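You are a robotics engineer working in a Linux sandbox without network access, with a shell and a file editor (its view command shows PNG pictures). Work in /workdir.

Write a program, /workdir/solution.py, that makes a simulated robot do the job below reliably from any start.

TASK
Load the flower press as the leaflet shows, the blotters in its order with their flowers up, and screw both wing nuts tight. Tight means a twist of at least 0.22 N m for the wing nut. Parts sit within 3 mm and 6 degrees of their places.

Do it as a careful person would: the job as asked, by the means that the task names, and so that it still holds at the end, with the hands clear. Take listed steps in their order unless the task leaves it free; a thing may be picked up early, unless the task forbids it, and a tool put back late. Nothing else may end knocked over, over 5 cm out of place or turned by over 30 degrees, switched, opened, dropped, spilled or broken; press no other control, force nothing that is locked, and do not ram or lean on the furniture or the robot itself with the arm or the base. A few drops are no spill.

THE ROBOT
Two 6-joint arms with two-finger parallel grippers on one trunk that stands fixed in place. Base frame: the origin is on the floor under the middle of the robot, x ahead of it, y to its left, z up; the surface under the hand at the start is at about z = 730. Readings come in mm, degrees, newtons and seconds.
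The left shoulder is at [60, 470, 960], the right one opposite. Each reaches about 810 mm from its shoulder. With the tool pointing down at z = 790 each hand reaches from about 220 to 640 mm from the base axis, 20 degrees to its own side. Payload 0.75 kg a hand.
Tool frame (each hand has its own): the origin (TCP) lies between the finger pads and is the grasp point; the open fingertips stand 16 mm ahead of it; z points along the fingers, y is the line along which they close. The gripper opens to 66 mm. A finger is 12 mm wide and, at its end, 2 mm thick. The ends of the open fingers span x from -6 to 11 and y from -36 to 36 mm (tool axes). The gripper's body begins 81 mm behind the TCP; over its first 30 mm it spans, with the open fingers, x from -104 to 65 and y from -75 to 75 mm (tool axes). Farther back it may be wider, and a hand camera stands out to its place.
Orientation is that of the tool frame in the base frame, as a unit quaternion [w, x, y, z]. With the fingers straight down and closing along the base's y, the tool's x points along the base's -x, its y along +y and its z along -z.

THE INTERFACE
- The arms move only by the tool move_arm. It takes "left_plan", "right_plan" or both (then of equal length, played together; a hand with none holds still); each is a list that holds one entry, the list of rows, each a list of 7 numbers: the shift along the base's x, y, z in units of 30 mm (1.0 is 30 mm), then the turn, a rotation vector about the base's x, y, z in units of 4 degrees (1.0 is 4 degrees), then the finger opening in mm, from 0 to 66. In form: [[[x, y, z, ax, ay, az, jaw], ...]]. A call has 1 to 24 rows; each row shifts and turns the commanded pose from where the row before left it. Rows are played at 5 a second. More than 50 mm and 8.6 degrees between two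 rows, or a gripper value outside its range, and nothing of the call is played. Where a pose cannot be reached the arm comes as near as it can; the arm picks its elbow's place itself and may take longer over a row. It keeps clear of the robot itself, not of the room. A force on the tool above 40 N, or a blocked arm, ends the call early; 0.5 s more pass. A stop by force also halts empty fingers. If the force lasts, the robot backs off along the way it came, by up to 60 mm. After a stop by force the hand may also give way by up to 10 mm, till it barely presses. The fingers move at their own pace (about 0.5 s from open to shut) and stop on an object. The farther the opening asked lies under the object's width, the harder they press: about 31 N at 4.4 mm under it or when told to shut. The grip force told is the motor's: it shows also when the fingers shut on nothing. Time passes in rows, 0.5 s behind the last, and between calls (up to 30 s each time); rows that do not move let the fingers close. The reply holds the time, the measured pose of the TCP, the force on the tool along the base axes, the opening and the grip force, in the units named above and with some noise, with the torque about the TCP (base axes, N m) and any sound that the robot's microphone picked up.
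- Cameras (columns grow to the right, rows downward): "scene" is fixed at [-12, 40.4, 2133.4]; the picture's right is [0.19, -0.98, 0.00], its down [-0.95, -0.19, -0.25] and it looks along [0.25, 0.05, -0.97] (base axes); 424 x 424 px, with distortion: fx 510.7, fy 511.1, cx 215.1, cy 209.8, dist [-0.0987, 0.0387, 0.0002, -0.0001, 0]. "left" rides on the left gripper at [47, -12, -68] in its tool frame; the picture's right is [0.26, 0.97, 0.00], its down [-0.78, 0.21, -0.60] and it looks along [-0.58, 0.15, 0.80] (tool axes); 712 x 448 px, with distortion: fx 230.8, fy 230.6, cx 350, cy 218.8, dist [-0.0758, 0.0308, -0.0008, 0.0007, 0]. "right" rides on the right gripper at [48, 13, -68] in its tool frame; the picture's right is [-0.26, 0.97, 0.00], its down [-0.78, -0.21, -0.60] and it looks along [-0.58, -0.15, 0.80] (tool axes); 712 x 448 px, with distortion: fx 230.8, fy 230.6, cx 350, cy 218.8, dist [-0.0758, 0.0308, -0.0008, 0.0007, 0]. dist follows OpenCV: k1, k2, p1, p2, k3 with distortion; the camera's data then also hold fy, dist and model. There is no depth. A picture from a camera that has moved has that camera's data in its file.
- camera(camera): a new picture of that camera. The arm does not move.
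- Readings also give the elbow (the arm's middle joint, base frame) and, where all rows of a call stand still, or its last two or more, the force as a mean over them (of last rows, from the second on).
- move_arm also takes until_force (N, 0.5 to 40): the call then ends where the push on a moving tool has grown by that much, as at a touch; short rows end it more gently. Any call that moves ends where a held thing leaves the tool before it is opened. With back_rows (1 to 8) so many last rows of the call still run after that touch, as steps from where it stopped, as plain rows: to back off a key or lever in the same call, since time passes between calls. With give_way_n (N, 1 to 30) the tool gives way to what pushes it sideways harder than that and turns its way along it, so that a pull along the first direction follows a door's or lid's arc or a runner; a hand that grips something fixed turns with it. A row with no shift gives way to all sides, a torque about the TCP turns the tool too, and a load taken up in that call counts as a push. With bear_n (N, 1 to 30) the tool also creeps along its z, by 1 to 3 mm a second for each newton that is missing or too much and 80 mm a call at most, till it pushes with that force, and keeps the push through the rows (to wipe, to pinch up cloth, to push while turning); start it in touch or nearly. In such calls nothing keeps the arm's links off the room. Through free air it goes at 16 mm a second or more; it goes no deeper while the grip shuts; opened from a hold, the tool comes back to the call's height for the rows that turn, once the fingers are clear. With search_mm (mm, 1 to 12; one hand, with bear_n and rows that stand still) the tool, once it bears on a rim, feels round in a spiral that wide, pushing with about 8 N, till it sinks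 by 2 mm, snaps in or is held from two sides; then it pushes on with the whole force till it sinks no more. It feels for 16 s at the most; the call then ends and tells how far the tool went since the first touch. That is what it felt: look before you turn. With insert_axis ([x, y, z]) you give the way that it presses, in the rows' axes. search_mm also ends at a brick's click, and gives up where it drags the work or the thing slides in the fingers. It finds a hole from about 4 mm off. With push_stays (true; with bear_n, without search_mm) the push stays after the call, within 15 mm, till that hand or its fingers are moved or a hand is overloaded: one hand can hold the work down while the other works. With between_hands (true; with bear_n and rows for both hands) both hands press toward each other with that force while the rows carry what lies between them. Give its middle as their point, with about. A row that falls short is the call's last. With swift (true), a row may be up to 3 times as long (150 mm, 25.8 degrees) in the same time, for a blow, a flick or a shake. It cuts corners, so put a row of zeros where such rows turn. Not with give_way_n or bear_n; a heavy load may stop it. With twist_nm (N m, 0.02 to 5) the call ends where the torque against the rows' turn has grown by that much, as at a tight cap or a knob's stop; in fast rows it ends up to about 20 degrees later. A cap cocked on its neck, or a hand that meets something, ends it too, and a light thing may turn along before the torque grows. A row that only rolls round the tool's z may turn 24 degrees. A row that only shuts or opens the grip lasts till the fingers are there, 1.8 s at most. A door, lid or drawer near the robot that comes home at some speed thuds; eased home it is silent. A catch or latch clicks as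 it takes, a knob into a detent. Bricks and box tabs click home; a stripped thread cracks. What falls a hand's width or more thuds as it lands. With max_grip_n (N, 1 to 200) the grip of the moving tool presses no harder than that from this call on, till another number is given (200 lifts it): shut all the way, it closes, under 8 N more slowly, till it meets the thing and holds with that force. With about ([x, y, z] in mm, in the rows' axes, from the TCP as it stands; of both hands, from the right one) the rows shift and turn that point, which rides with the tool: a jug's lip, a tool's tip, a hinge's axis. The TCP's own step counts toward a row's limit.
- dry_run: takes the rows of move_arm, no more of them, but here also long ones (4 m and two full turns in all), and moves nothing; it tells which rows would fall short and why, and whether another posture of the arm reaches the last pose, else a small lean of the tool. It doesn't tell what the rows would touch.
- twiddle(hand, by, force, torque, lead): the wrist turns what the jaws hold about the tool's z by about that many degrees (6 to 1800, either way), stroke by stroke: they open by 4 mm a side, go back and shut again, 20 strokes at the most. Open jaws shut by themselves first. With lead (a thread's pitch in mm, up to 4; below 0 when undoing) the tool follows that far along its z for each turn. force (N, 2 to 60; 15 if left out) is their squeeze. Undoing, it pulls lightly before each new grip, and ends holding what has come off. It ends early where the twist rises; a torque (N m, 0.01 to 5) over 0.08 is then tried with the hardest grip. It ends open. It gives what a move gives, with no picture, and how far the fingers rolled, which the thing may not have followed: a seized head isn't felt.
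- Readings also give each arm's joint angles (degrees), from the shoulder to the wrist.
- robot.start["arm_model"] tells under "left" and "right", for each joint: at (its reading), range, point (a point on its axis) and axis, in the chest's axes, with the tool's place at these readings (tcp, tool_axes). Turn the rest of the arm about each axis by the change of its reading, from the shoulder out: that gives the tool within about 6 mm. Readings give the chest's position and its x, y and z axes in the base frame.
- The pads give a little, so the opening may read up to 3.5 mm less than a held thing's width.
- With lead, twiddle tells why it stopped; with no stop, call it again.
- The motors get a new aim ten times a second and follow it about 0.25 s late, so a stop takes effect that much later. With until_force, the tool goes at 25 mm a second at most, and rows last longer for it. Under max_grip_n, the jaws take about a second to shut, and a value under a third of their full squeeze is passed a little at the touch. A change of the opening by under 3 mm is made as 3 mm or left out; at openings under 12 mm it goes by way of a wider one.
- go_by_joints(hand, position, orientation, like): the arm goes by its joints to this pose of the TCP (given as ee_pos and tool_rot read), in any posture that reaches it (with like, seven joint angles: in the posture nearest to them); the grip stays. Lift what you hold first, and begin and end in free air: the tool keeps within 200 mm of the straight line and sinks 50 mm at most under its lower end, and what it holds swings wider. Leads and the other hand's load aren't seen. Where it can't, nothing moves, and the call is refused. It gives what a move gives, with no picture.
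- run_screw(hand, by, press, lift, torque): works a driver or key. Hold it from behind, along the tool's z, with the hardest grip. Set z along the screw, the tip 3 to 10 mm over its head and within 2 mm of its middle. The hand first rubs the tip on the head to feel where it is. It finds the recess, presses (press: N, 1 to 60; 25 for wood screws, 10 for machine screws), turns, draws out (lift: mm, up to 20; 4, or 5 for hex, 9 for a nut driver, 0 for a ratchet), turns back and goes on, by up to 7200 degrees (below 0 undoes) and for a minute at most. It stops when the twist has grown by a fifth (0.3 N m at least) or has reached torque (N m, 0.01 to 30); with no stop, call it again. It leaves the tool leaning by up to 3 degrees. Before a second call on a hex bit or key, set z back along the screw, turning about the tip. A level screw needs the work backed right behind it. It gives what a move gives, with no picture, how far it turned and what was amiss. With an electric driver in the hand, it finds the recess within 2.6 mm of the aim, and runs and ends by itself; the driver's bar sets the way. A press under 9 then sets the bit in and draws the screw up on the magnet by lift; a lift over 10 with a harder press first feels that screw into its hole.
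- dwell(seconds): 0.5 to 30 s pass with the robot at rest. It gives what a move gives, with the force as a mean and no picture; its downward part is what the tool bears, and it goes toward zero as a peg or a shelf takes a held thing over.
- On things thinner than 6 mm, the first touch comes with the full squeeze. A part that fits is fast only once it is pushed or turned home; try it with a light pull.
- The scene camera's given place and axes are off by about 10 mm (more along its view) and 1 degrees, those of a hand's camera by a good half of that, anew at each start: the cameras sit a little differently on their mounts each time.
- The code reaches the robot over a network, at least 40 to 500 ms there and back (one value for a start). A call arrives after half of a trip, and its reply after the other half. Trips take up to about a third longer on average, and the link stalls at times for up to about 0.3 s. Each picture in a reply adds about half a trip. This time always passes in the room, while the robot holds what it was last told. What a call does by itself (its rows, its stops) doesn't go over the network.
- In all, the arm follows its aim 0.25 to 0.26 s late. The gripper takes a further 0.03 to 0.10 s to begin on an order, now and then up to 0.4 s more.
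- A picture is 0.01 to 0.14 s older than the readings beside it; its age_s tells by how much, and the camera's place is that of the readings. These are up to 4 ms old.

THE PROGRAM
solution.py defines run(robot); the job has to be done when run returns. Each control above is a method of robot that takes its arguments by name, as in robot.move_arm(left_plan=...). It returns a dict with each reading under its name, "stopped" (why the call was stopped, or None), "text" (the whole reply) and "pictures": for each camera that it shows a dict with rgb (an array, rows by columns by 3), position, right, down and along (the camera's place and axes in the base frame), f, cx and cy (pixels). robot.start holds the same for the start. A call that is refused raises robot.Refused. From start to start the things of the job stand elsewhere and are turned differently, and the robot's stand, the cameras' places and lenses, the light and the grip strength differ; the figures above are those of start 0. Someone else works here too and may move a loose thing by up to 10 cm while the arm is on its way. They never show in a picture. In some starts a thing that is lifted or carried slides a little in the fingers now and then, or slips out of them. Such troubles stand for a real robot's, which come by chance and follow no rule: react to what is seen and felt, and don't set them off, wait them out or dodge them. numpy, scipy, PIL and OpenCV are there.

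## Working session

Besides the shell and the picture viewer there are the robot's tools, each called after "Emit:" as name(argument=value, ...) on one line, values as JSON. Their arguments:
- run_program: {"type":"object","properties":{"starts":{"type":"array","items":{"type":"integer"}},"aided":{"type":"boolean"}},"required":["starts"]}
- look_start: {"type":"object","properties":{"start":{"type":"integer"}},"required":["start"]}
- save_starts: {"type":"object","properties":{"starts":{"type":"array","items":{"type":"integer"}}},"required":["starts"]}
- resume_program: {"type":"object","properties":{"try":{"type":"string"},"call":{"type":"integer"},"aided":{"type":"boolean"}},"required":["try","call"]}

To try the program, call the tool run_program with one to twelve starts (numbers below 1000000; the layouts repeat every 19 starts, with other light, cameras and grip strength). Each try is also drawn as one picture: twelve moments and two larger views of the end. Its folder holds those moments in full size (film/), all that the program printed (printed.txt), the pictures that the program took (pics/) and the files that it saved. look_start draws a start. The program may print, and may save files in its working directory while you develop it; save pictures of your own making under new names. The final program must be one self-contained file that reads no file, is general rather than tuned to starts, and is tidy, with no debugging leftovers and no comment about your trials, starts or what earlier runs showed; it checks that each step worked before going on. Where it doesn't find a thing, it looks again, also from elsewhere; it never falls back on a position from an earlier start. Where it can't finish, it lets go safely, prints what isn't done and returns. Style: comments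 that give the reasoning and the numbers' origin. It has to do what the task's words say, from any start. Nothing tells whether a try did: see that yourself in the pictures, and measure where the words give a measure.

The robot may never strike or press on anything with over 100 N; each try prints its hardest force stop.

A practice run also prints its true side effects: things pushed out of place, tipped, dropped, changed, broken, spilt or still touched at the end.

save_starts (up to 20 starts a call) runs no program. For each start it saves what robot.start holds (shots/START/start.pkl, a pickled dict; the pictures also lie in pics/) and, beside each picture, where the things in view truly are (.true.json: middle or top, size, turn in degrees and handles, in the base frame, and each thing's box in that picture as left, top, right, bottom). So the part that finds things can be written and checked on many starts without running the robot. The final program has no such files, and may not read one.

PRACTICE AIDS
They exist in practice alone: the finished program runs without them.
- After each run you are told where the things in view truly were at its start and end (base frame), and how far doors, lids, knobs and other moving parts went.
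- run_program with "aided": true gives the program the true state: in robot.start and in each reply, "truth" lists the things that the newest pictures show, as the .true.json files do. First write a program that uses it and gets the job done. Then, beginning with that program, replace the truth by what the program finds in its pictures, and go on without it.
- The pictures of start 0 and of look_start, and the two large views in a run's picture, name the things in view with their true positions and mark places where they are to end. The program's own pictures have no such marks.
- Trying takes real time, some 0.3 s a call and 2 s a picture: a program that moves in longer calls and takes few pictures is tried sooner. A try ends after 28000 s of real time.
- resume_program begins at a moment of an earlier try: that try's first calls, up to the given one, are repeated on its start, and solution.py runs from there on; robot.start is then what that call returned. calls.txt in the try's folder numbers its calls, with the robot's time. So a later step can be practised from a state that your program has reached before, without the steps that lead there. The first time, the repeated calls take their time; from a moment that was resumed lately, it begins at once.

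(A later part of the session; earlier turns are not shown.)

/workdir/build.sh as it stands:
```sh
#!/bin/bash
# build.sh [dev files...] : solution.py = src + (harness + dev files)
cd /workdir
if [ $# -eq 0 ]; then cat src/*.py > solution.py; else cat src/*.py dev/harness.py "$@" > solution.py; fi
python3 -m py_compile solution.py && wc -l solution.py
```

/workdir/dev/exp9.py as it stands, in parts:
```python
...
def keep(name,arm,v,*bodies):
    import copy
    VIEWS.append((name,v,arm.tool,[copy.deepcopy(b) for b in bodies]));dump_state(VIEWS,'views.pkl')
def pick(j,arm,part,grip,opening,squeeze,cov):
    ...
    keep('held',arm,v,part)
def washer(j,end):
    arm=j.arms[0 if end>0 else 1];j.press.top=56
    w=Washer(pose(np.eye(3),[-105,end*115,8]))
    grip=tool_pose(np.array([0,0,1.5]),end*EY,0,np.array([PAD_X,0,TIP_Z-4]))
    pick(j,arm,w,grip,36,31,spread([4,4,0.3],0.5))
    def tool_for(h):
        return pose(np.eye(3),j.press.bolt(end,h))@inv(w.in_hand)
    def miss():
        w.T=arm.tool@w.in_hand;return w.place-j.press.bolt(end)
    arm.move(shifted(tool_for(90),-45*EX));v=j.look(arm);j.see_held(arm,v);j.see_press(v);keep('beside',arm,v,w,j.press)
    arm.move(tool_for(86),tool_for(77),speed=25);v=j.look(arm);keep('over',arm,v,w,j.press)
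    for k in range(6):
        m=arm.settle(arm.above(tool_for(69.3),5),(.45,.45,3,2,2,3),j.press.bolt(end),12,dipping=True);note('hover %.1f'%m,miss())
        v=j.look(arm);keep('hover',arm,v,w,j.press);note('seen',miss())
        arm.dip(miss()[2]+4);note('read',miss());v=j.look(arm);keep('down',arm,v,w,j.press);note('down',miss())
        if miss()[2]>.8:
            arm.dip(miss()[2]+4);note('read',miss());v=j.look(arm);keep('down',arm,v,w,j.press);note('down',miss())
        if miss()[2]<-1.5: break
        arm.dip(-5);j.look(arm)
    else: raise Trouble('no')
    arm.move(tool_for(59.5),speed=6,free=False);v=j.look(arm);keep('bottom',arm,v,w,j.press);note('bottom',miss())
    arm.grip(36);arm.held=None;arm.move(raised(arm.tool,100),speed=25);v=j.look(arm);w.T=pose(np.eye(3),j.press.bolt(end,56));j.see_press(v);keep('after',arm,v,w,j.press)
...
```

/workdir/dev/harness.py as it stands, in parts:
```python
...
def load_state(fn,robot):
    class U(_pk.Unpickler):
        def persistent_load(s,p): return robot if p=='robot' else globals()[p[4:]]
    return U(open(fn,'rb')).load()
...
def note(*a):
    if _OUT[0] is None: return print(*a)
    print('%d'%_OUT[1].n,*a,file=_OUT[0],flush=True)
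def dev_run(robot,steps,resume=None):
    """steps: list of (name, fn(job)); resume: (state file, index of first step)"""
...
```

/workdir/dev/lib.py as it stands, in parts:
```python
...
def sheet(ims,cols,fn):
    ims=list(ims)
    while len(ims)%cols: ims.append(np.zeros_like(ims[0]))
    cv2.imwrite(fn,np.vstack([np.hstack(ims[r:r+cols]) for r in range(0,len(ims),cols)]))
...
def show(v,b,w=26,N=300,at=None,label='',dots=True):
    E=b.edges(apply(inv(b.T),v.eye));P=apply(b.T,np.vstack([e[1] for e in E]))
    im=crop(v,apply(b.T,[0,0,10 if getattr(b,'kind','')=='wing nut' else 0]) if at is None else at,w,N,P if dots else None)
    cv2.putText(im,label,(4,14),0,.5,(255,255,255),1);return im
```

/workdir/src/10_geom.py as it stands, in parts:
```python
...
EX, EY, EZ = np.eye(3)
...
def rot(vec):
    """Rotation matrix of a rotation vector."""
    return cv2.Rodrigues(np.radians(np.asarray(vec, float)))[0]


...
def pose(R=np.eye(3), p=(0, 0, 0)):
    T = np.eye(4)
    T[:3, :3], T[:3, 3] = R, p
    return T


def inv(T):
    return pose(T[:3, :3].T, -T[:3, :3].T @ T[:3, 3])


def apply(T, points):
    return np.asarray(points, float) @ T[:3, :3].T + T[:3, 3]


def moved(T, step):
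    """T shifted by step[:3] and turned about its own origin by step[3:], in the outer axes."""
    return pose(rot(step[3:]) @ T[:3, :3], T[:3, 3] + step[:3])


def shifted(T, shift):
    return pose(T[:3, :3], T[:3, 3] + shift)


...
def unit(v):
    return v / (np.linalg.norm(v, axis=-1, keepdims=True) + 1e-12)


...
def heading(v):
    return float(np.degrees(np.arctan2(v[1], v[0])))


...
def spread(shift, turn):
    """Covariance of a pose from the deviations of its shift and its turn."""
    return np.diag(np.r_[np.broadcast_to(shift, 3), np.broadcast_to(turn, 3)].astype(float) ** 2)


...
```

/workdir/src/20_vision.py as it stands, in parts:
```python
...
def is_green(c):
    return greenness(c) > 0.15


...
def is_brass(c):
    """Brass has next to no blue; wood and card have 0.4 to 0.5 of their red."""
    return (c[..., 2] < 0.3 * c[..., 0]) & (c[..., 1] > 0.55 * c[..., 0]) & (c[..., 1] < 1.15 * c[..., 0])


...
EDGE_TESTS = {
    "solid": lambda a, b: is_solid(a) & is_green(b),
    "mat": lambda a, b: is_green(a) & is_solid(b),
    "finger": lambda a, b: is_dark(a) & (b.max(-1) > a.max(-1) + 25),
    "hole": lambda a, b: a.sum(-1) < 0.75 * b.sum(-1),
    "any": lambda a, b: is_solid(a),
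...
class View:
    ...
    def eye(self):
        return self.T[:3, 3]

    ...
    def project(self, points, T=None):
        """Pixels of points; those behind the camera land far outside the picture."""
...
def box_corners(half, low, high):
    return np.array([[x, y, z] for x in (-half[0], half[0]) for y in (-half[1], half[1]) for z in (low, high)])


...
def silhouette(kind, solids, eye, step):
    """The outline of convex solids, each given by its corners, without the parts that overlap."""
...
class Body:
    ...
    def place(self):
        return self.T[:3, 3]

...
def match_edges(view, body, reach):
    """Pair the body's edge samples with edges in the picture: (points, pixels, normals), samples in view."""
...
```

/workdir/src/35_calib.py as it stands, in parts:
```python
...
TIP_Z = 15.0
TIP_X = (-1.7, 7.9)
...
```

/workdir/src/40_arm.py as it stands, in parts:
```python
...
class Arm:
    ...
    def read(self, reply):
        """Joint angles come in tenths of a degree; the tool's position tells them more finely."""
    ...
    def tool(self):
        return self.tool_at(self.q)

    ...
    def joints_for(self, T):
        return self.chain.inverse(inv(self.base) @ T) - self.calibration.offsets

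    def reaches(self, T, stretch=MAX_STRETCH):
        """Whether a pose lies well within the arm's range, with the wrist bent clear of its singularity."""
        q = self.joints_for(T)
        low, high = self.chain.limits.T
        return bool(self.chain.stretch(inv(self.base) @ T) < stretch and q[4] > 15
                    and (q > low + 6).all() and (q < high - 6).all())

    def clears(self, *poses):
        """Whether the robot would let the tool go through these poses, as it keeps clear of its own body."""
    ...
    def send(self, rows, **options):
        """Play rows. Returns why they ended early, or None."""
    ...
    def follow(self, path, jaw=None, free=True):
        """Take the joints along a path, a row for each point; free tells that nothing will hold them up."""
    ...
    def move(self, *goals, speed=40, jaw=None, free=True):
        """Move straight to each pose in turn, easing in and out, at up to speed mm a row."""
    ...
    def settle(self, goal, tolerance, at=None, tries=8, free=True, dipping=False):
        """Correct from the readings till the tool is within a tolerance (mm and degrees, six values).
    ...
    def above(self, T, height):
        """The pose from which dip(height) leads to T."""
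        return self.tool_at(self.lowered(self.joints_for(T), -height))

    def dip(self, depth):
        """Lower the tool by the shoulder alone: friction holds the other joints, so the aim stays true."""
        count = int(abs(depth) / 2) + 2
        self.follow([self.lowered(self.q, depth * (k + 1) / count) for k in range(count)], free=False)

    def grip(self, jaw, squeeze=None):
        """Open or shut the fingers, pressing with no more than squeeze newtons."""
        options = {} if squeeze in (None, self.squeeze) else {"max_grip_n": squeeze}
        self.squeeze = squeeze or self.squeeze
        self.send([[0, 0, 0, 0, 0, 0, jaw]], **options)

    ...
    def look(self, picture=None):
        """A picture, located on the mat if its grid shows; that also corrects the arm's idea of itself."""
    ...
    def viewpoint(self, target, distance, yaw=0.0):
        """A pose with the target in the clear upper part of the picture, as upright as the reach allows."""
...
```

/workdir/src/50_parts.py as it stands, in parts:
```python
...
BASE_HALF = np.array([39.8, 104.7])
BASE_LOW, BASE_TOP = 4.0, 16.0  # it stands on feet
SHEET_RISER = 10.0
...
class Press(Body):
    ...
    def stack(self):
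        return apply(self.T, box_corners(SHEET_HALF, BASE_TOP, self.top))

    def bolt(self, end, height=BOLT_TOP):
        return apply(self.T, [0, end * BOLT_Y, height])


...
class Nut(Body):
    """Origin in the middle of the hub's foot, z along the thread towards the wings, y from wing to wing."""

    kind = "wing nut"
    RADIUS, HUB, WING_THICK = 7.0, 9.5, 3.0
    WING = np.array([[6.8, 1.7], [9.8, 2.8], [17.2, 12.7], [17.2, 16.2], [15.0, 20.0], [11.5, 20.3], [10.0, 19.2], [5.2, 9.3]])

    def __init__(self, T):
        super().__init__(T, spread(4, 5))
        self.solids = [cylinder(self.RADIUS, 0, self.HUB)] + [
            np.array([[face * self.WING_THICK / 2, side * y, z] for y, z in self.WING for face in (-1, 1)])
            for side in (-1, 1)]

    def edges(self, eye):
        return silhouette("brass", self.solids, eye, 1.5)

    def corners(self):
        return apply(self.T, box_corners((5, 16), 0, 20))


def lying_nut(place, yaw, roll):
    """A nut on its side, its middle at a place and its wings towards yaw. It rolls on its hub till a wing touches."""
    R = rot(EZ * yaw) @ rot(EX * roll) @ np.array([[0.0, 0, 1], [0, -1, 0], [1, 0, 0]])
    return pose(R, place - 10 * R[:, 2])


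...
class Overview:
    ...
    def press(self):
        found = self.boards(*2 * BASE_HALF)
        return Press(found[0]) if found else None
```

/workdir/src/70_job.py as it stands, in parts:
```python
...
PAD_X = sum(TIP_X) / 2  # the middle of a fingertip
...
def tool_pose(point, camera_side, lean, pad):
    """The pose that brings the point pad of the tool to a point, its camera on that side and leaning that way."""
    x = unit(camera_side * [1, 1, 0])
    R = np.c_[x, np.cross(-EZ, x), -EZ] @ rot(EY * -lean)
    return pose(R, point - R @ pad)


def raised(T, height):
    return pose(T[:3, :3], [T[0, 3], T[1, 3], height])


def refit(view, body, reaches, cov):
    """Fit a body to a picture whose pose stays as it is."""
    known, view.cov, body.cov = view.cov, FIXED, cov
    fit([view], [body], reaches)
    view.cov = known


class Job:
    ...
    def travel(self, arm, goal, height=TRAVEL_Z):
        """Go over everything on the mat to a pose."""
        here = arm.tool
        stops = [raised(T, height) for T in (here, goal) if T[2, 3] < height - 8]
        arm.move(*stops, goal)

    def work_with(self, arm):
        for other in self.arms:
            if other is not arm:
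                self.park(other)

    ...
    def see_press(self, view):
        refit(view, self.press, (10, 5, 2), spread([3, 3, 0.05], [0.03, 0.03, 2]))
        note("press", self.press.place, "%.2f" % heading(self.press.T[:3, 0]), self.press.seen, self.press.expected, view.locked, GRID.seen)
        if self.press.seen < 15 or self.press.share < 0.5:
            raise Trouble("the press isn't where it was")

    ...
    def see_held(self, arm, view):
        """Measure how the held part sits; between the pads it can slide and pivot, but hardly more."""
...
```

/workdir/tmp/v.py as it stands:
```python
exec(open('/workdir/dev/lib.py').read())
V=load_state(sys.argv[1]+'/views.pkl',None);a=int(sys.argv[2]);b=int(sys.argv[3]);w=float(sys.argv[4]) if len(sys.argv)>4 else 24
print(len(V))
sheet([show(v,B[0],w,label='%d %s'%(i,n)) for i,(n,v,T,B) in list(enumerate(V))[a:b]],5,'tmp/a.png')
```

View /workdir/tmp/a.png

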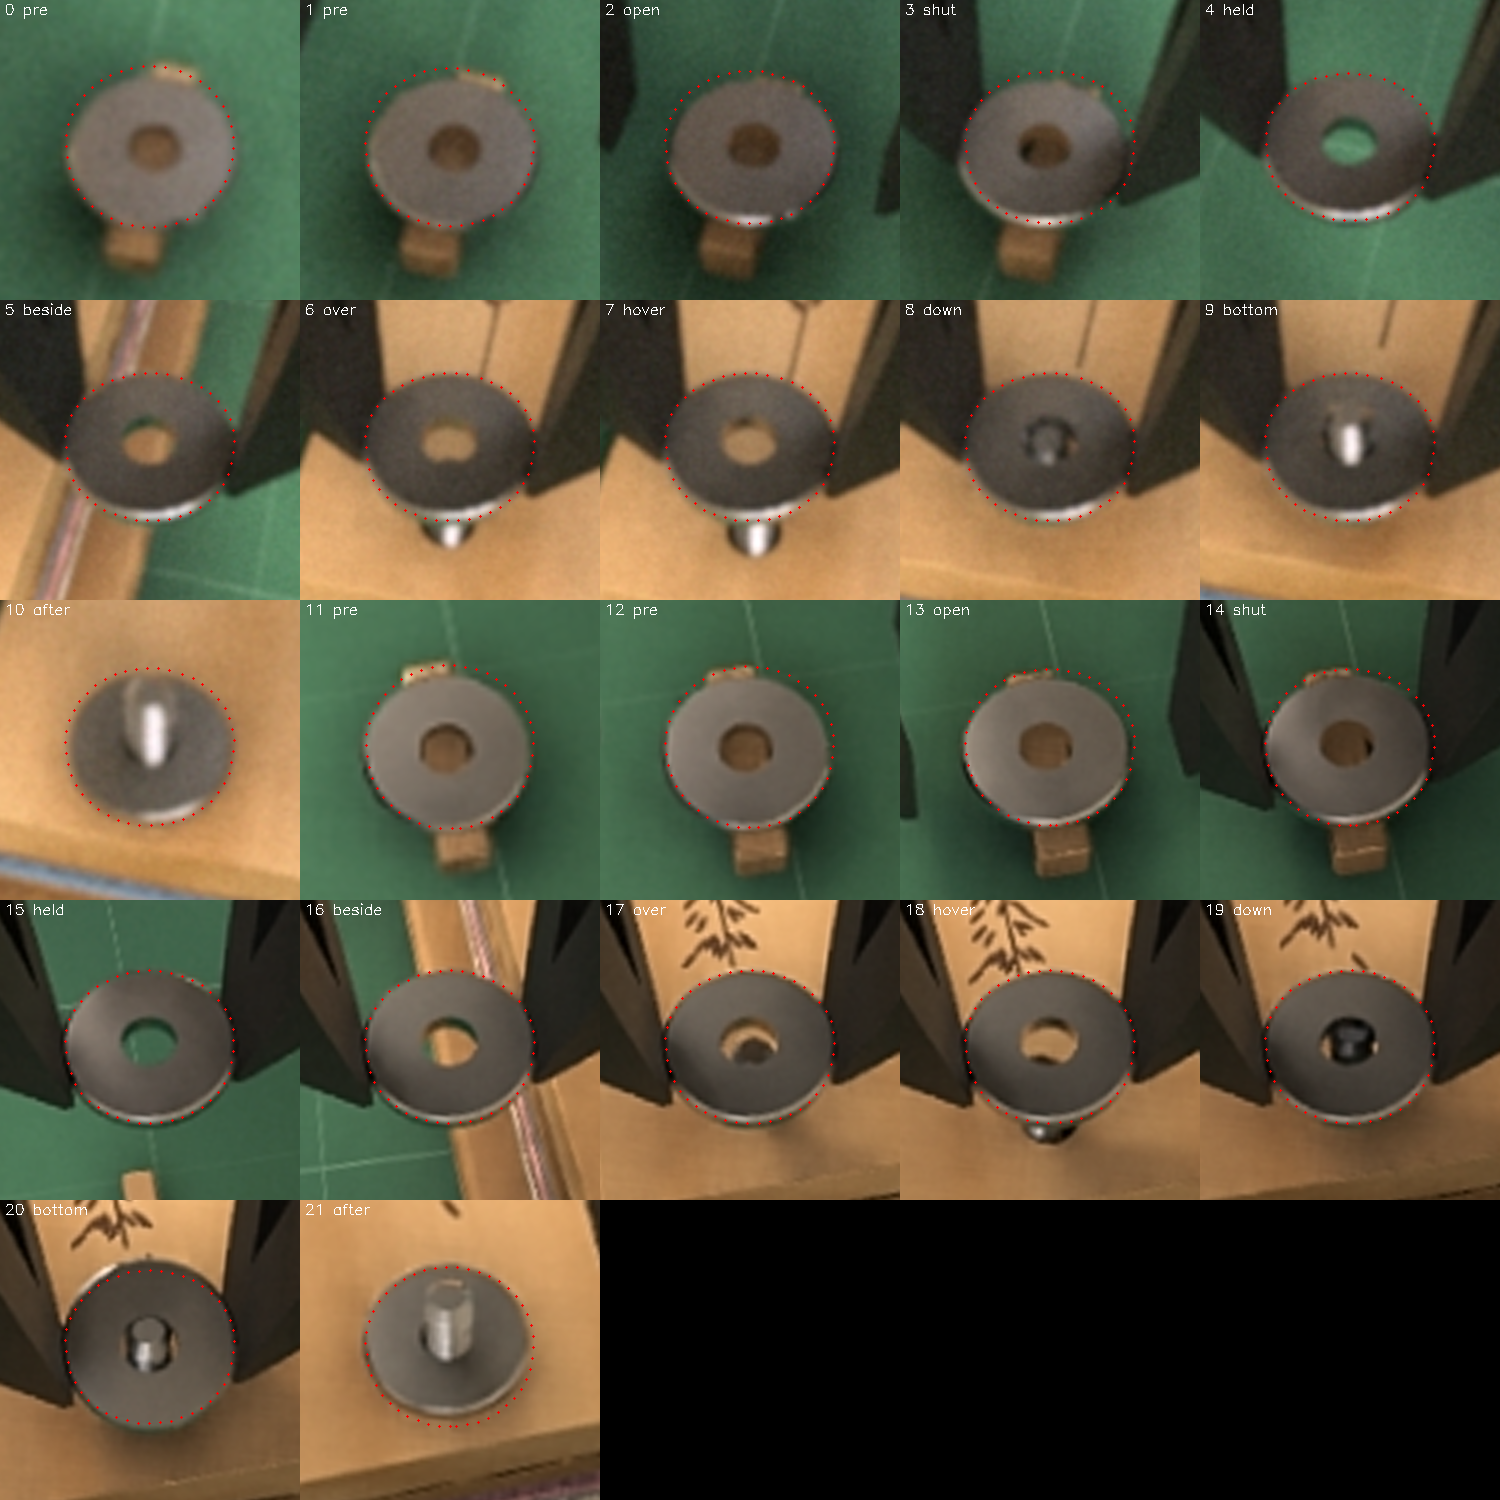

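```bash
cd /workdir; tail -1 runs/016_start1/calls.txt; cat > src/45_room.py <<'E'
# ---------------------------------------------------------------- room for the hand

def box(x, y, z):
    return np.array([[a, b, c] for a in x for b in y for c in z], float)


# The gripper behind its fingers, in the tool's frame, as the other hand's camera shows it.
HAND_BODY = [box((-24, 24), (-77, 77), (-102, -75)),  # the fingers' rail
             box((20, 66), (-28, 28), (-97, -70)),  # the camera
             box((-118, -20), (-25, 25), (-142, -95)),  # the block opposite it
             box((-42, 42), (-42, 42), (-225, -100))]  # the wrist
HAND_FACES = unit(np.array([EX, EY, EZ, [-1, 0, 0.37], [1, 0, 0.28], [0, 1, 0.45], [0, -1, 0.45]]))
PLATFORM = box((-300, 178), (-700, 700), (600, 835))  # what dry_run keeps the hand out of, in the base frame


def hand_solids(opening):
    """Two fingers, then the rest of the gripper, as corners of convex solids."""
    sections = (((-2, 8), 2, 16), ((-21, 22), 25, -35), ((-31, 29), 31, -56), ((-24, 24), 31, -78))
    return [np.vstack([box(x, side * (opening / 2 + np.array([0, thick])), [z]) for x, thick, z in sections])
            for side in (-1, 1)] + HAND_BODY


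def clearance(T, opening, obstacles):
    """A lower bound for the gap between the gripper and some boxes, or the low things all over the mat."""
    solids = [apply(T, solid) for solid in hand_solids(opening)]
    faces = HAND_FACES @ T[:3, :3].T
    axes = unit(np.vstack([faces, np.eye(3), np.cross(faces[:, None], np.eye(3)).reshape(-1, 3)]))
    others = np.array(obstacles) @ axes.T
    gaps = [np.maximum(own.min(0) - others.max(1), others.min(1) - own.max(0)).max(1).min()
            for own in (solid @ axes.T for solid in solids)]
    return min(*gaps, *(solid[:, 2].min() - SHEET_RISER for solid in solids[2:]))


E
cat > dev/exp10.py <<'E'
def obstacles(j,arm):
    P=j.press
    return [apply(arm.calibration.base,PLATFORM),apply(P.T,box_corners(BASE_HALF,0,BASE_TOP)),P.stack()]+[shifted(pose(),P.bolt(e,0))[:3,3]+box_corners((3,3),0,70) for e in (-1,1)]
def wing_grips(nut):
    up=np.sign(nut.T[2,0])
    for side in (-1,1):
        w=nut.T[:3,:3]@[0,side*np.sin(np.radians(31)),np.cos(np.radians(31))]
        g=apply(nut.T,[0,side*11.0,12.0]);floor=apply(nut.T,[0,0,5])[2]-7
        for lean in range(-40,46,5):
            for cam in (1,-1):
                T=tool_pose(g,cam*w,cam*lean,np.array([PAD_X,0,TIP_Z-4.5]))
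                low=apply(T,[[x,0,16] for x in TIP_X])[:,2].min()
                T=shifted(T,max(0,floor+0.3-low)*EZ)
                yield side,lean,cam,g[2]-floor,T
def stands(j,arm,in_hand):
    out=[]
    for yaw in range(0,360,15):
        N=j.press.T@pose(rot(EZ*yaw),[0,arm.side*25,56]);T=N@inv(in_hand)
        if arm.reaches(T) and arm.reaches(shifted(T,60*EZ)):
            c=clearance(T,16,[o for o in obstacles(j,arm)]);q=arm.joints_for(T)
            # fingertips are near the board by design
            c2=clearance(shifted(T,8*EZ),16,obstacles(j,arm))
            if c2>8: out.append((abs(q[3])*.3+max(0,50-q[4])+max(0,abs(q[5])-120),yaw,N,T,q))
    return sorted(out,key=lambda o:o[0])
def jmove(arm,goal):
    q0,q1=arm.q,arm.joints_for(goal);n=int(abs(q1-q0).max()/5)+3;s=np.arange(1,n+1)/n
    arm.follow([q0+k*(q1-q0) for k in s*s*(3-2*s)])
def nutpick(j,place,yaw):
    arm=j.arms[0];j.work_with(arm)
    j.travel(arm,arm.viewpoint(np.array(place,float),150));v=j.look(arm)
    best=[]
    for roll in (-20,20):
        n=Nut(lying_nut(np.array(place,float),yaw,roll));refit(v,n,(8,4,2,2),spread([4,4,.7],[3,3,10]));note(roll,n.seen,n.expected,n.place,n.T[2,:3]);best.append((n.seen,roll,n));keep('first',arm,v,n)
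    nut=max(best,key=lambda b:b[:2])[2]
    opts=[]
    for side,lean,cam,h,T in wing_grips(nut):
        if lean<25 or not arm.reaches(T) or not arm.reaches(shifted(T,80*EZ)): continue
        c=clearance(T,20,obstacles(j,arm))
        S=stands(j,arm,inv(T)@nut.T) if c>5 else []
        note(side,lean,cam,'%.0f %.0f'%(h,c),[(round(s[0]),s[1]) for s in S[:3]])
        if S: opts.append((abs(lean-35)+10*(cam>0)-h-min(c,20),side,lean,cam,T))
    for o in sorted(opts,key=lambda o:o[0]):
        if arm.clears(shifted(o[4],80*EZ),o[4]): break
        note('not clear',o[:4],arm.dry['text'][:200])
    note('take',o[:4]);j.nut=nut
    pick(j,arm,nut,inv(nut.T)@o[4],19,31,spread([3,3,.7],[3,3,6]))
def stand(j):
    arm=j.arms[0];nut=arm.held
    _,yaw,N,T,q=stands(j,arm,nut.in_hand)[0];note(yaw,q)
    arm.move(raised(arm.tool,140));jmove(arm,raised(T,140))
    arm.move(shifted(T,14*EZ));v=j.look(arm);keep('over',arm,v,nut)
    arm.settle(shifted(T,4*EZ),(2,2,1.5,2,2,4));v=j.look(arm);keep('hover',arm,v,nut);note(v.locked,nut.place,nut.T[:3,2])
    arm.dip(nut.place[2]-56+2);v=j.look(arm);keep('down',arm,v,nut);note(nut.place,nut.T[:3,2])
    arm.grip(17);arm.held=None;v=j.look(arm);keep('open',arm,v,nut)
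    arm.move(shifted(arm.tool,-22*arm.tool[:3,2]+6*EZ),speed=12);v=j.look(arm);keep('back',arm,v,nut)
    nut.T=pose(rot(EZ*heading(nut.T[:3,0])),[*nut.place[:2],56])
    arm.move(raised(arm.tool,140))
def run(robot):
    steps=[None]*11+[('pick',lambda j:nutpick(j,(-153,30,7),71)),('stand',stand)]
    dev_run(robot,steps,'/workdir/runs/016_start1/s10_w2.pkl')
E
python3 - <<'E'
s=open('/workdir/dev/exp9.py').read()
open('/workdir/dev/common.py','w').write(s[:s.index('def washer')])
E
./build.sh dev/common.py dev/exp10.py
```

```text
379 542.8 s camera
1419 solution.py
```

Emit:
resume_program(try="016_start1", call=379)

```text
start 1: the program ran to its end; ended at 593 s after 29 calls; force stops 0; side effects: none; picture: runs/017_start1/film.png
truly, at the start (base frame, mm): corrugated card middle [256.0, 310.0, 751.0], turned -90.0 degrees; white blotter middle [339.0, -250.0, 751.0], turned -90.0 degrees; corrugated card middle [422.0, 310.0, 751.0], turned -90.0 degrees; pink blotter middle [504.0, -250.0, 751.0], turned -90.0 degrees; corrugated card middle [256.0, -250.0, 751.0], turned -90.0 degrees; blue blotter middle [339.0, 310.0, 751.0], turned -90.0 degrees; corrugated card middle [505.0, 310.0, 751.0], turned -90.0 degrees; press top board middle [422.0, -250.0, 755.0], turned -90.0 degrees; washer middle [275.0, 145.0, 748.0], turned -90.0 degrees; washer middle [275.0, -85.0, 748.0], turned -90.0 degrees; wing nut middle [229.0, 60.0, 746.0], turned 161.0 degrees; wing nut middle [472.0, 39.0, 746.0], turned 166.0 degrees; press base middle [400.0, 30.0, 774.0], turned -90.0 degrees; green craft board middle [380.0, 30.0, 739.0], turned -90.0 degrees; flower press leaflet middle [701.0, -51.0, 863.0], turned -94.0 degrees
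truly, at the end (base frame, mm): corrugated card middle [400.0, 30.0, 759.0], turned -88.0 degrees; white blotter middle [398.0, 28.0, 763.0], turned -88.0 degrees; corrugated card middle [398.0, 31.0, 766.0], turned -88.0 degrees; pink blotter middle [398.0, 29.0, 770.0], turned -88.0 degrees; corrugated card middle [399.0, 29.0, 781.0], turned -88.0 degrees; blue blotter middle [399.0, 31.0, 777.0], turned -88.0 degrees; corrugated card middle [399.0, 31.0, 773.0], turned -88.0 degrees; press top board middle [400.0, 29.0, 789.0], turned -88.0 degrees; washer middle [397.0, 106.0, 796.0], turned -90.0 degrees; washer middle [402.0, -45.0, 796.0], turned -88.0 degrees; wing nut middle [403.0, 56.0, 805.0], turned 82.0 degrees; wing nut middle [470.0, 40.0, 746.0], turned 165.0 degrees; press base middle [399.0, 30.0, 774.0], turned -88.0 degrees; green craft board middle [380.0, 30.0, 739.0], turned -90.0 degrees; flower press leaflet middle [701.0, -51.0, 863.0], turned -94.0 degrees; teal painting shirt middle [472.0, -729.0, 762.0], its own corners (two of the hem, then the upper outer ends) [[551.0, -725.0, 731.0], [479.0, -733.0, 731.0], [423.0, -631.0, 731.0], [527.0, -806.0, 731.0]], the middle of its top edge [388.0, -707.0, 735.0], 20% lying open
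done
```

```bash
cd /workdir; cut -c1-200 runs/017_start1/out.txt; python3 tmp/v.py runs/017_start1 0 25 28
```

```text
379 ===== pick t=0
382 -20 38 63 [-156.94   20.19    7.97] [ 0.96  0.29 -0.01]
382 20 25 59 [-157.16   20.93    6.79] [ 0.94 -0.34 -0.04]
382 -1 45 -1 4 -54 []
382 1 25 1 10 4 []
382 1 25 -1 10 9 []
382 1 30 1 10 10 []
382 1 30 -1 10 14 [(22, 165), (26, 150), (44, 120)]
382 1 35 1 10 16 [(21, 165), (24, 150), (29, 135)]
382 1 35 -1 10 14 [(21, 165), (24, 150), (29, 135)]
382 1 40 1 10 22 [(14, 0), (19, 165), (26, 135)]
382 1 40 -1 10 4 []
382 1 45 1 10 13 [(14, 0), (18, 165), (24, 135)]
382 1 45 -1 10 -10 []
383 take (np.float64(-24.421273989074006), 1, 35, -1)
386 part [-156.64   20.44    7.74] [ 0.97  0.25 -0.04] 39 52 True
389 part [-156.41   20.64    7.48] [ 0.97  0.23 -0.07] 39 49 True
390 at grip [-0.3   0.61  0.16  0.14 -0.34  0.28]
392 opening 8.9 29.2
395 held [-2.79  0.19  1.16 -0.44  0.58 -0.74] 0.53 43 True 124
395 saved after pick
395 ===== stand t=572
395 165 [ 72.97  56.01  68.99 -69.95  77.04  88.87]
401 False [18.61 25.38 61.67] [ 0.   -0.01  1.  ]
403 [18.28 26.5  56.75] [ 0.   -0.03  1.  ]
408 saved after stand
12
```

View /workdir/tmp/a.png

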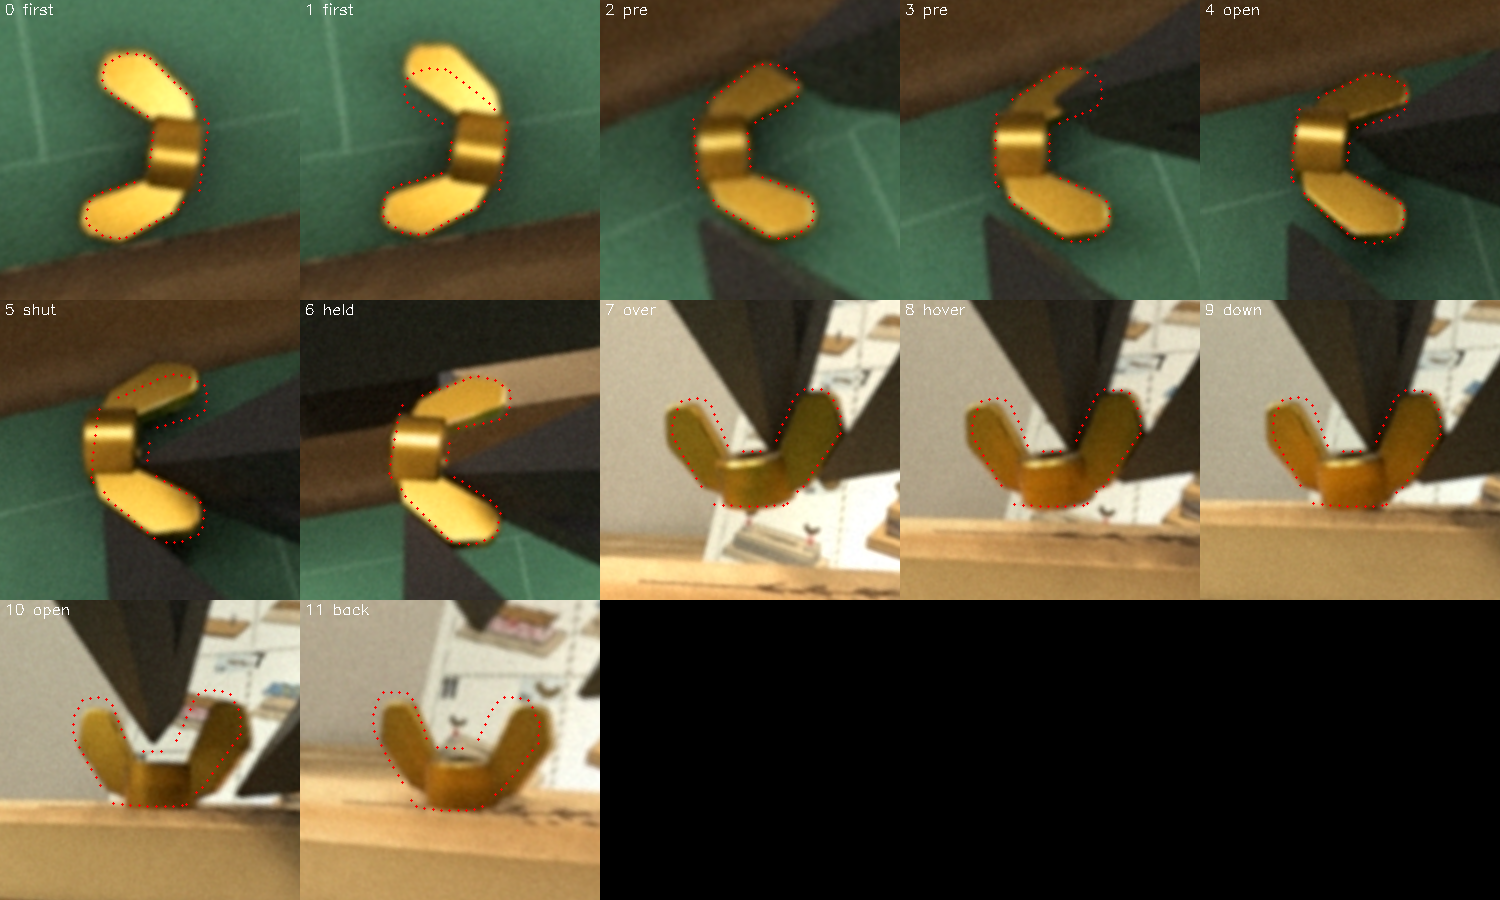

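```bash
cd /workdir; cat > tmp/t27.py <<'E'
exec(open('/workdir/dev/lib.py').read())
from scipy.optimize import least_squares
V=load_state('runs/017_start1/views.pkl',None)
V0=load_state('runs/013_start1/views.pkl',None)
EDGE_TESTS['brass']=lambda a,b:~is_green(a)&(is_green(b)|(is_brass(a)&~is_brass(b)))
groups=[([V[0][1],V[2][1],V[3][1],V[4][1],V0[0][2]],V[4][3][0].T),([V[8][1]],V[8][3][0].T),([V[10][1]],shifted(V[10][3][0].T,[0,0,-1])),([V[11][1]],shifted(V[11][3][0].T,[0,-1,0])),([V[6][1]],V[6][3][0].T)]
for vs,_ in groups:
    for v in vs: v.screens=[s for s in v.screens if s[0] is None]
def make(p,T):
    Nut.RADIUS,Nut.HUB,Nut.WING_THICK=p[:3];Nut.WING=p[3:].reshape(-1,2);return Nut(T)
p0=np.r_[6.2,9,2.8,np.array([[5.8,1.7],[9,2.8],[17,12.7],[17.2,16.2],[15.3,19.5],[12,19.8],[10.5,18.5],[5,9]]).ravel()];p=p0.copy()
Ts=[g[1] for g in groups]
def dist(v,n,px):
    E=silhouette('b',n.solids,apply(inv(n.T),v.eye),.25);P=np.vstack([e[1] for e in E]);t=np.vstack([e[2] for e in E]);o=np.vstack([e[3] for e in E])
    u=v.project(apply(n.T,P));tt=unit(v.project(apply(n.T,P+.1*t))-u);nn=tt[:,::-1]*[1,-1];nn*=np.sign(((v.project(apply(n.T,P+.1*o))-u)*nn).sum(1))[:,None]
    k=((px[:,None]-u[None])**2).sum(-1).argmin(1);return ((px-u[k])*nn[k]).sum(1)
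for reach in (5,3,2):
    obs=[]
    for gi,(vs,_) in enumerate(groups):
        n=make(p,Ts[gi])
        for v in vs: obs.append((gi,v,match_edges(v,n,reach)[0][1]))
    def res(x):
        ns=[make(x[:len(p)],moved(Ts[g],x[len(p)+6*g:len(p)+6*g+6])) for g in range(len(groups))]
        return np.concatenate([dist(v,ns[g],px) for g,v,px in obs]+[(x[:len(p)]-p0)/2,x[len(p):]/np.tile([2,2,2,8,8,8],len(groups))])
    x=np.r_[p,np.zeros(6*len(groups))]
    for it in range(3):
        r=res(x);J=np.array([(res(x+.15*e)-res(x-.15*e))/.3 for e in np.eye(len(x))]).T;w=1/(1+(r/.7)**2)
        x=x-np.linalg.solve(J.T@(w[:,None]*J),J.T@(w*r))
    Ts=[moved(Ts[g],x[len(p)+6*g:len(p)+6*g+6]) for g in range(len(groups))];p=x[:len(p)]
    print(np.median(abs(r)),p[:3],p[3:].round(1).reshape(-1,2).tolist())
for T in Ts: print(T[:3,3],T[2,:3])
sheet([show(v,make(p,Ts[g]),22) for g,(vs,_) in enumerate(groups) for v in vs],5,'tmp/a.png')
E
time python3 tmp/t27.py
```

```text
0.3190690181083126 [5.95 8.68 1.74] [[6.2, 1.6], [10.1, 2.5], [17.6, 11.9], [17.2, 17.1], [15.4, 19.6], [11.9, 19.7], [10.3, 18.3], [5.5, 8.6]]
0.26848195117931456 [5.77 8.71 1.27] [[6.2, 1.0], [10.9, 3.1], [17.8, 11.9], [17.2, 17.0], [15.6, 19.6], [11.8, 19.8], [10.3, 18.5], [5.5, 8.5]]
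0.2186600081199704 [5.71 8.69 0.94] [[5.7, 0.8], [11.1, 3.2], [17.7, 11.9], [17.0, 17.4], [15.5, 19.6], [12.1, 19.8], [10.4, 18.7], [5.5, 9.0]]
[-156.6    21.14    7.82] [0.96 0.28 0.01]
[20.11 24.13 61.72] [-0.15  0.04  0.99]
[20.24 24.83 55.63] [0.01 0.01 1.  ]
[20.25 25.45 55.69] [ 0.15 -0.01  0.99]
[-157.78   16.72   95.23] [0.98 0.19 0.05]
real	1m18.945s
user	1m19.597s
sys	0m0.353s
```

View /workdir/tmp/a.png

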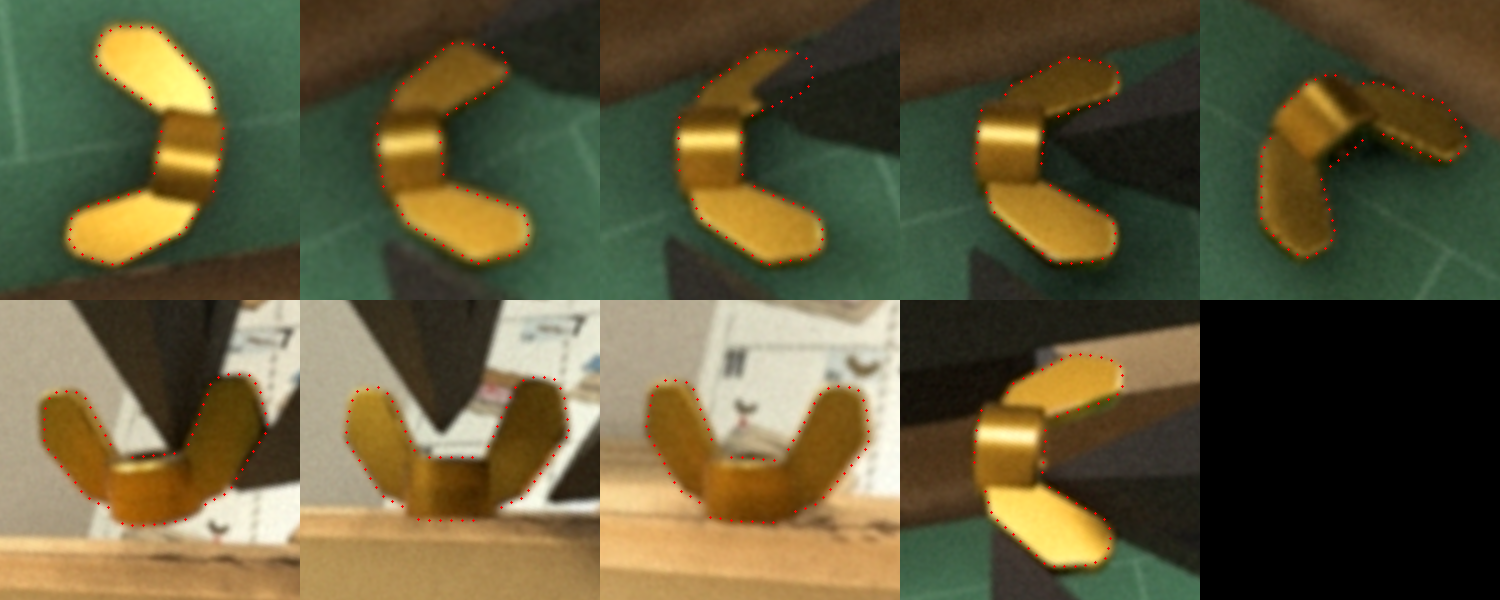

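```bash
cd /workdir; python3 - <<'E'
def sub(fn,a,b):
    s=open(fn).read(); assert a in s,(fn,a); open(fn,'w').write(s.replace(a,b))
sub('src/50_parts.py','''    RADIUS, HUB, WING_THICK = 7.0, 9.5, 3.0
    WING = np.array([[6.8, 1.7], [9.8, 2.8], [17.2, 12.7], [17.2, 16.2], [15.0, 20.0], [11.5, 20.3], [10.0, 19.2], [5.2, 9.3]])''','''    RADIUS, HUB, WING_THICK = 5.9, 8.7, 1.5
    WING = np.array([[5.7, 1.0], [10.5, 2.8], [17.6, 12.0], [17.1, 17.2], [15.5, 19.6], [12.0, 19.8], [10.4, 18.6],
                     [5.5, 8.8]])''')
E
cat > dev/exp11.py <<'E'
def rd(arm): 
    r=arm.reply;h=arm.hand;return np.array(r[h+'_contact_force']),np.array(r[h+'_ft_torque'])
def regrasp(j):
    arm=j.arms[0];old=j.nut;nut=j.nut=Nut(shifted(old.T,[3,0,0]))
    opts=[]
    for s in (1,-1):
        g=tool_pose(np.array([0,0,14.]),s*EX,0,np.array([0,0,8.]));q=arm.joints_for(nut.T@g);note(q,arm.reaches(nut.T@g));opts.append((abs(q[5]),s,g))
    g=min(opts,key=lambda o:o[0])[2]
    jmove(arm,raised(nut.T@g,140))
    pick(j,arm,nut,g,50,31,spread([4,4,.4],[.3,.3,8]))
def land(j):
    arm=j.arms[0];nut=arm.held;end=1
    note('in hand',nut.in_hand[:3,3],nut.in_hand[:3,2],'axis5',arm.chain.axes[5]@arm.chain.tool[:3,2])
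    arm.move(shifted(arm.tool,[-110,60,-40]));v=j.look(arm);j.see_held(arm,v);keep('green',arm,v,nut)
    note('in hand',nut.in_hand[:3,3],nut.in_hand[:3,2])
    def tool_for(h,yaw): return pose(rot(EZ*yaw),j.press.bolt(end,h))@inv(nut.in_hand)
    yaw=min(range(0,360,5),key=lambda y:abs(arm.joints_for(tool_for(75,y))[5]+160));note(yaw,arm.joints_for(tool_for(75,yaw)))
    def miss():
        nut.T=arm.tool@nut.in_hand;return nut.place-j.press.bolt(end)
    arm.move(raised(arm.tool,120));jmove(arm,tool_for(105,yaw));v=j.look(arm);j.see_press(v);keep('high',arm,v,nut)
    arm.move(tool_for(77,yaw),speed=25);v=j.look(arm);keep('over',arm,v,nut)
    m=arm.settle(arm.above(tool_for(69.3,yaw),5),(.45,.45,3,1,1,5),j.press.bolt(end),12,dipping=True);note('hover %.1f'%m,miss(),*rd(arm))
    v=j.look(arm);keep('hover',arm,v,nut,j.press);note('seen',miss())
    arm.dip(miss()[2]+4);note('read',miss(),*rd(arm));v=j.look(arm);keep('down',arm,v,nut,j.press);note('down',miss())
    if miss()[2]>.8:
        arm.dip(miss()[2]+4);note('read',miss(),*rd(arm));v=j.look(arm);keep('down',arm,v,nut,j.press);note('down',miss())
def turn(j):
    arm=j.arms[0];nut=arm.held
    def miss():
        nut.T=arm.tool@nut.in_hand;return nut.place-j.press.bolt(1)
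    for k in range(4):
        z=arm.command[:3,2];rows=[[0,0,0,*(z*16/4),0]]*5
        why=arm.send(rows);arm.command=arm.command@pose(rot(EZ*80))
        note('turn',why,arm.q[5].round(),miss(),*rd(arm),arm.opening);v=j.look(arm);keep('turn',arm,v,nut);note('  seen',miss(),v.locked)
def run(robot):
    steps=[None]*13+[('regrasp',regrasp),('land',land),('turn',turn)]
    dev_run(robot,steps,'/workdir/runs/017_start1/s12_stand.pkl')
E
sed -n '/^def obstacles/,/^def nutpick/p' dev/exp10.py | head -n -1 >> dev/common.py
./build.sh dev/common.py dev/exp11.py
```

```text
1424 solution.py
```

Emit:
resume_program(try="017_start1", call=408)

```text
start 1: the program ran to its end; ended at 646 s after 37 calls; force stops 0; side effects: press nut0 is still touched; press nut0 does not stay where it was left; picture: runs/018_start1/film.png
truly, at the start (base frame, mm): corrugated card middle [256.0, 310.0, 751.0], turned -90.0 degrees; white blotter middle [339.0, -250.0, 751.0], turned -90.0 degrees; corrugated card middle [422.0, 310.0, 751.0], turned -90.0 degrees; pink blotter middle [504.0, -250.0, 751.0], turned -90.0 degrees; corrugated card middle [256.0, -250.0, 751.0], turned -90.0 degrees; blue blotter middle [339.0, 310.0, 751.0], turned -90.0 degrees; corrugated card middle [505.0, 310.0, 751.0], turned -90.0 degrees; press top board middle [422.0, -250.0, 755.0], turned -90.0 degrees; washer middle [275.0, 145.0, 748.0], turned -90.0 degrees; washer middle [275.0, -85.0, 748.0], turned -90.0 degrees; wing nut middle [229.0, 60.0, 746.0], turned 161.0 degrees; wing nut middle [472.0, 39.0, 746.0], turned 166.0 degrees; press base middle [400.0, 30.0, 774.0], turned -90.0 degrees; green craft board middle [380.0, 30.0, 739.0], turned -90.0 degrees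; flower press leaflet middle [701.0, -51.0, 863.0], turned -94.0 degrees
truly, at the end (base frame, mm): corrugated card middle [400.0, 30.0, 759.0], turned -88.0 degrees; white blotter middle [398.0, 28.0, 763.0], turned -88.0 degrees; corrugated card middle [398.0, 31.0, 766.0], turned -88.0 degrees; pink blotter middle [398.0, 29.0, 770.0], turned -88.0 degrees; corrugated card middle [399.0, 29.0, 781.0], turned -88.0 degrees; blue blotter middle [399.0, 31.0, 777.0], turned -88.0 degrees; corrugated card middle [399.0, 31.0, 773.0], turned -88.0 degrees; press top board middle [400.0, 30.0, 789.0], turned -88.0 degrees; washer middle [397.0, 106.0, 796.0], turned -90.0 degrees; washer middle [402.0, -45.0, 796.0], turned -88.0 degrees; wing nut middle [396.0, 107.0, 820.0], turned -133.0 degrees; wing nut middle [470.0, 40.0, 746.0], turned 165.0 degrees; press base middle [399.0, 30.0, 774.0], turned -88.0 degrees; green craft board middle [380.0, 30.0, 739.0], turned -90.0 degrees; flower press leaflet middle [701.0, -51.0, 863.0], turned -94.0 degrees; teal painting shirt middle [472.0, -729.0, 762.0], its own corners (two of the hem, then the upper outer ends) [[551.0, -725.0, 731.0], [479.0, -733.0, 731.0], [423.0, -631.0, 731.0], [527.0, -806.0, 731.0]], the middle of its top edge [388.0, -707.0, 735.0], 20% lying open
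done
```

```bash
cd /workdir; cut -c1-200 runs/018_start1/out.txt; python3 tmp/v.py runs/018_start1 0 25 26
```

```text
408 ===== regrasp t=0
408 [52.3  47.01 63.97 -5.49 69.68 38.47] True
408 [  52.32   47.01   63.97   -5.55   69.6  -141.49] True
412 part [21.28 26.5  56.  ] [0. 0. 1.] 0 0 True
416 part [21.28 26.5  56.  ] [0. 0. 1.] 0 0 True
417 at grip [-0.24  0.29  0.55 -0.3  -0.18  0.1 ]
419 opening 34.6 29.2
422 held [ 0.4   0.24 -1.78  0.53  5.15  0.17] 0.72 49 True 347
422 saved after regrasp
422 ===== land t=611
422 in hand [ 0.22 -0.25 18.73] [-0.09 -0.01 -1.  ] axis5 -0.999999672643413
424 held [ 0.81  0.05  0.77  0.29  1.21 -0.22] 0.67 36 True 363
424 in hand [-0.11 -0.08 19.58] [-0.11 -0.02 -0.99]
424 330 [  48.72   42.41   69.45   -4.5    75.12 -161.63]
428 press [19.66  0.11  0.3 ] 1.76 35 36 True 206
432 hover 0.5 [ 0.82 -0.94  4.17] [ 1.9 -1.7  0.1] [-0.13 -0.03 -0.02]
433 seen [-0.28 -0.75  3.81]
434 read [-0.39  0.36  1.09] [-0.6  1.5  6.9] [0.03 0.07 0.03]
435 down [-1.24  0.32  1.24]
436 read [-0.55  0.4   1.09] [0.2 1.  6.7] [0.08 0.09 0.03]
437 down [-1.3   0.39  1.17]
437 saved after land
437 ===== turn t=637
  [438 move_arm] left hand out of reach, approached as far as the arm can: row 2 (row 2: joint 6 at its end (1 is at the shoulder); short by 1.0 mm and 16.0 degrees)
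438 turn out of reach -175.0 [0.04 0.94 0.96] [0.  0.5 8.2] [-0.01  0.1   0.05] 34.6
439   seen [-0.68  0.91  1.18] True
  [440 move_arm] left hand out of reach, approached as far as the arm can: row 1 (row 1: joint 6 at its end (1 is at the shoulder); short by 1.0 mm and 16.0 degrees)
440 turn out of reach -175.0 [-0.12  0.88  0.91] [1.2 0.4 8.9] [0.   0.1  0.05] 34.6
441   seen [-0.73  0.86  1.14] True
  [442 move_arm] left hand out of reach, approached as far as the arm can: row 1 (row 1: joint 6 at its end (1 is at the shoulder); short by 1.0 mm and 16.0 degrees)
442 turn out of reach -175.0 [-0.05  0.84  0.85] [ 0.8 -0.8  9. ] [0.   0.1  0.04] 34.6
443   seen [-0.81  0.79  1.11] True
  [444 move_arm] left hand out of reach, approached as far as the arm can: row 1 (row 1: joint 6 at its end (1 is at the shoulder); short by 1.0 mm and 16.0 degrees)
444 turn out of reach -175.0 [0.16 0.56 0.79] [ 3.  -1.4 11.4] [0.05 0.11 0.  ] 34.6
445   seen [-0.78  0.53  1.01] True
445 saved after turn
15
```

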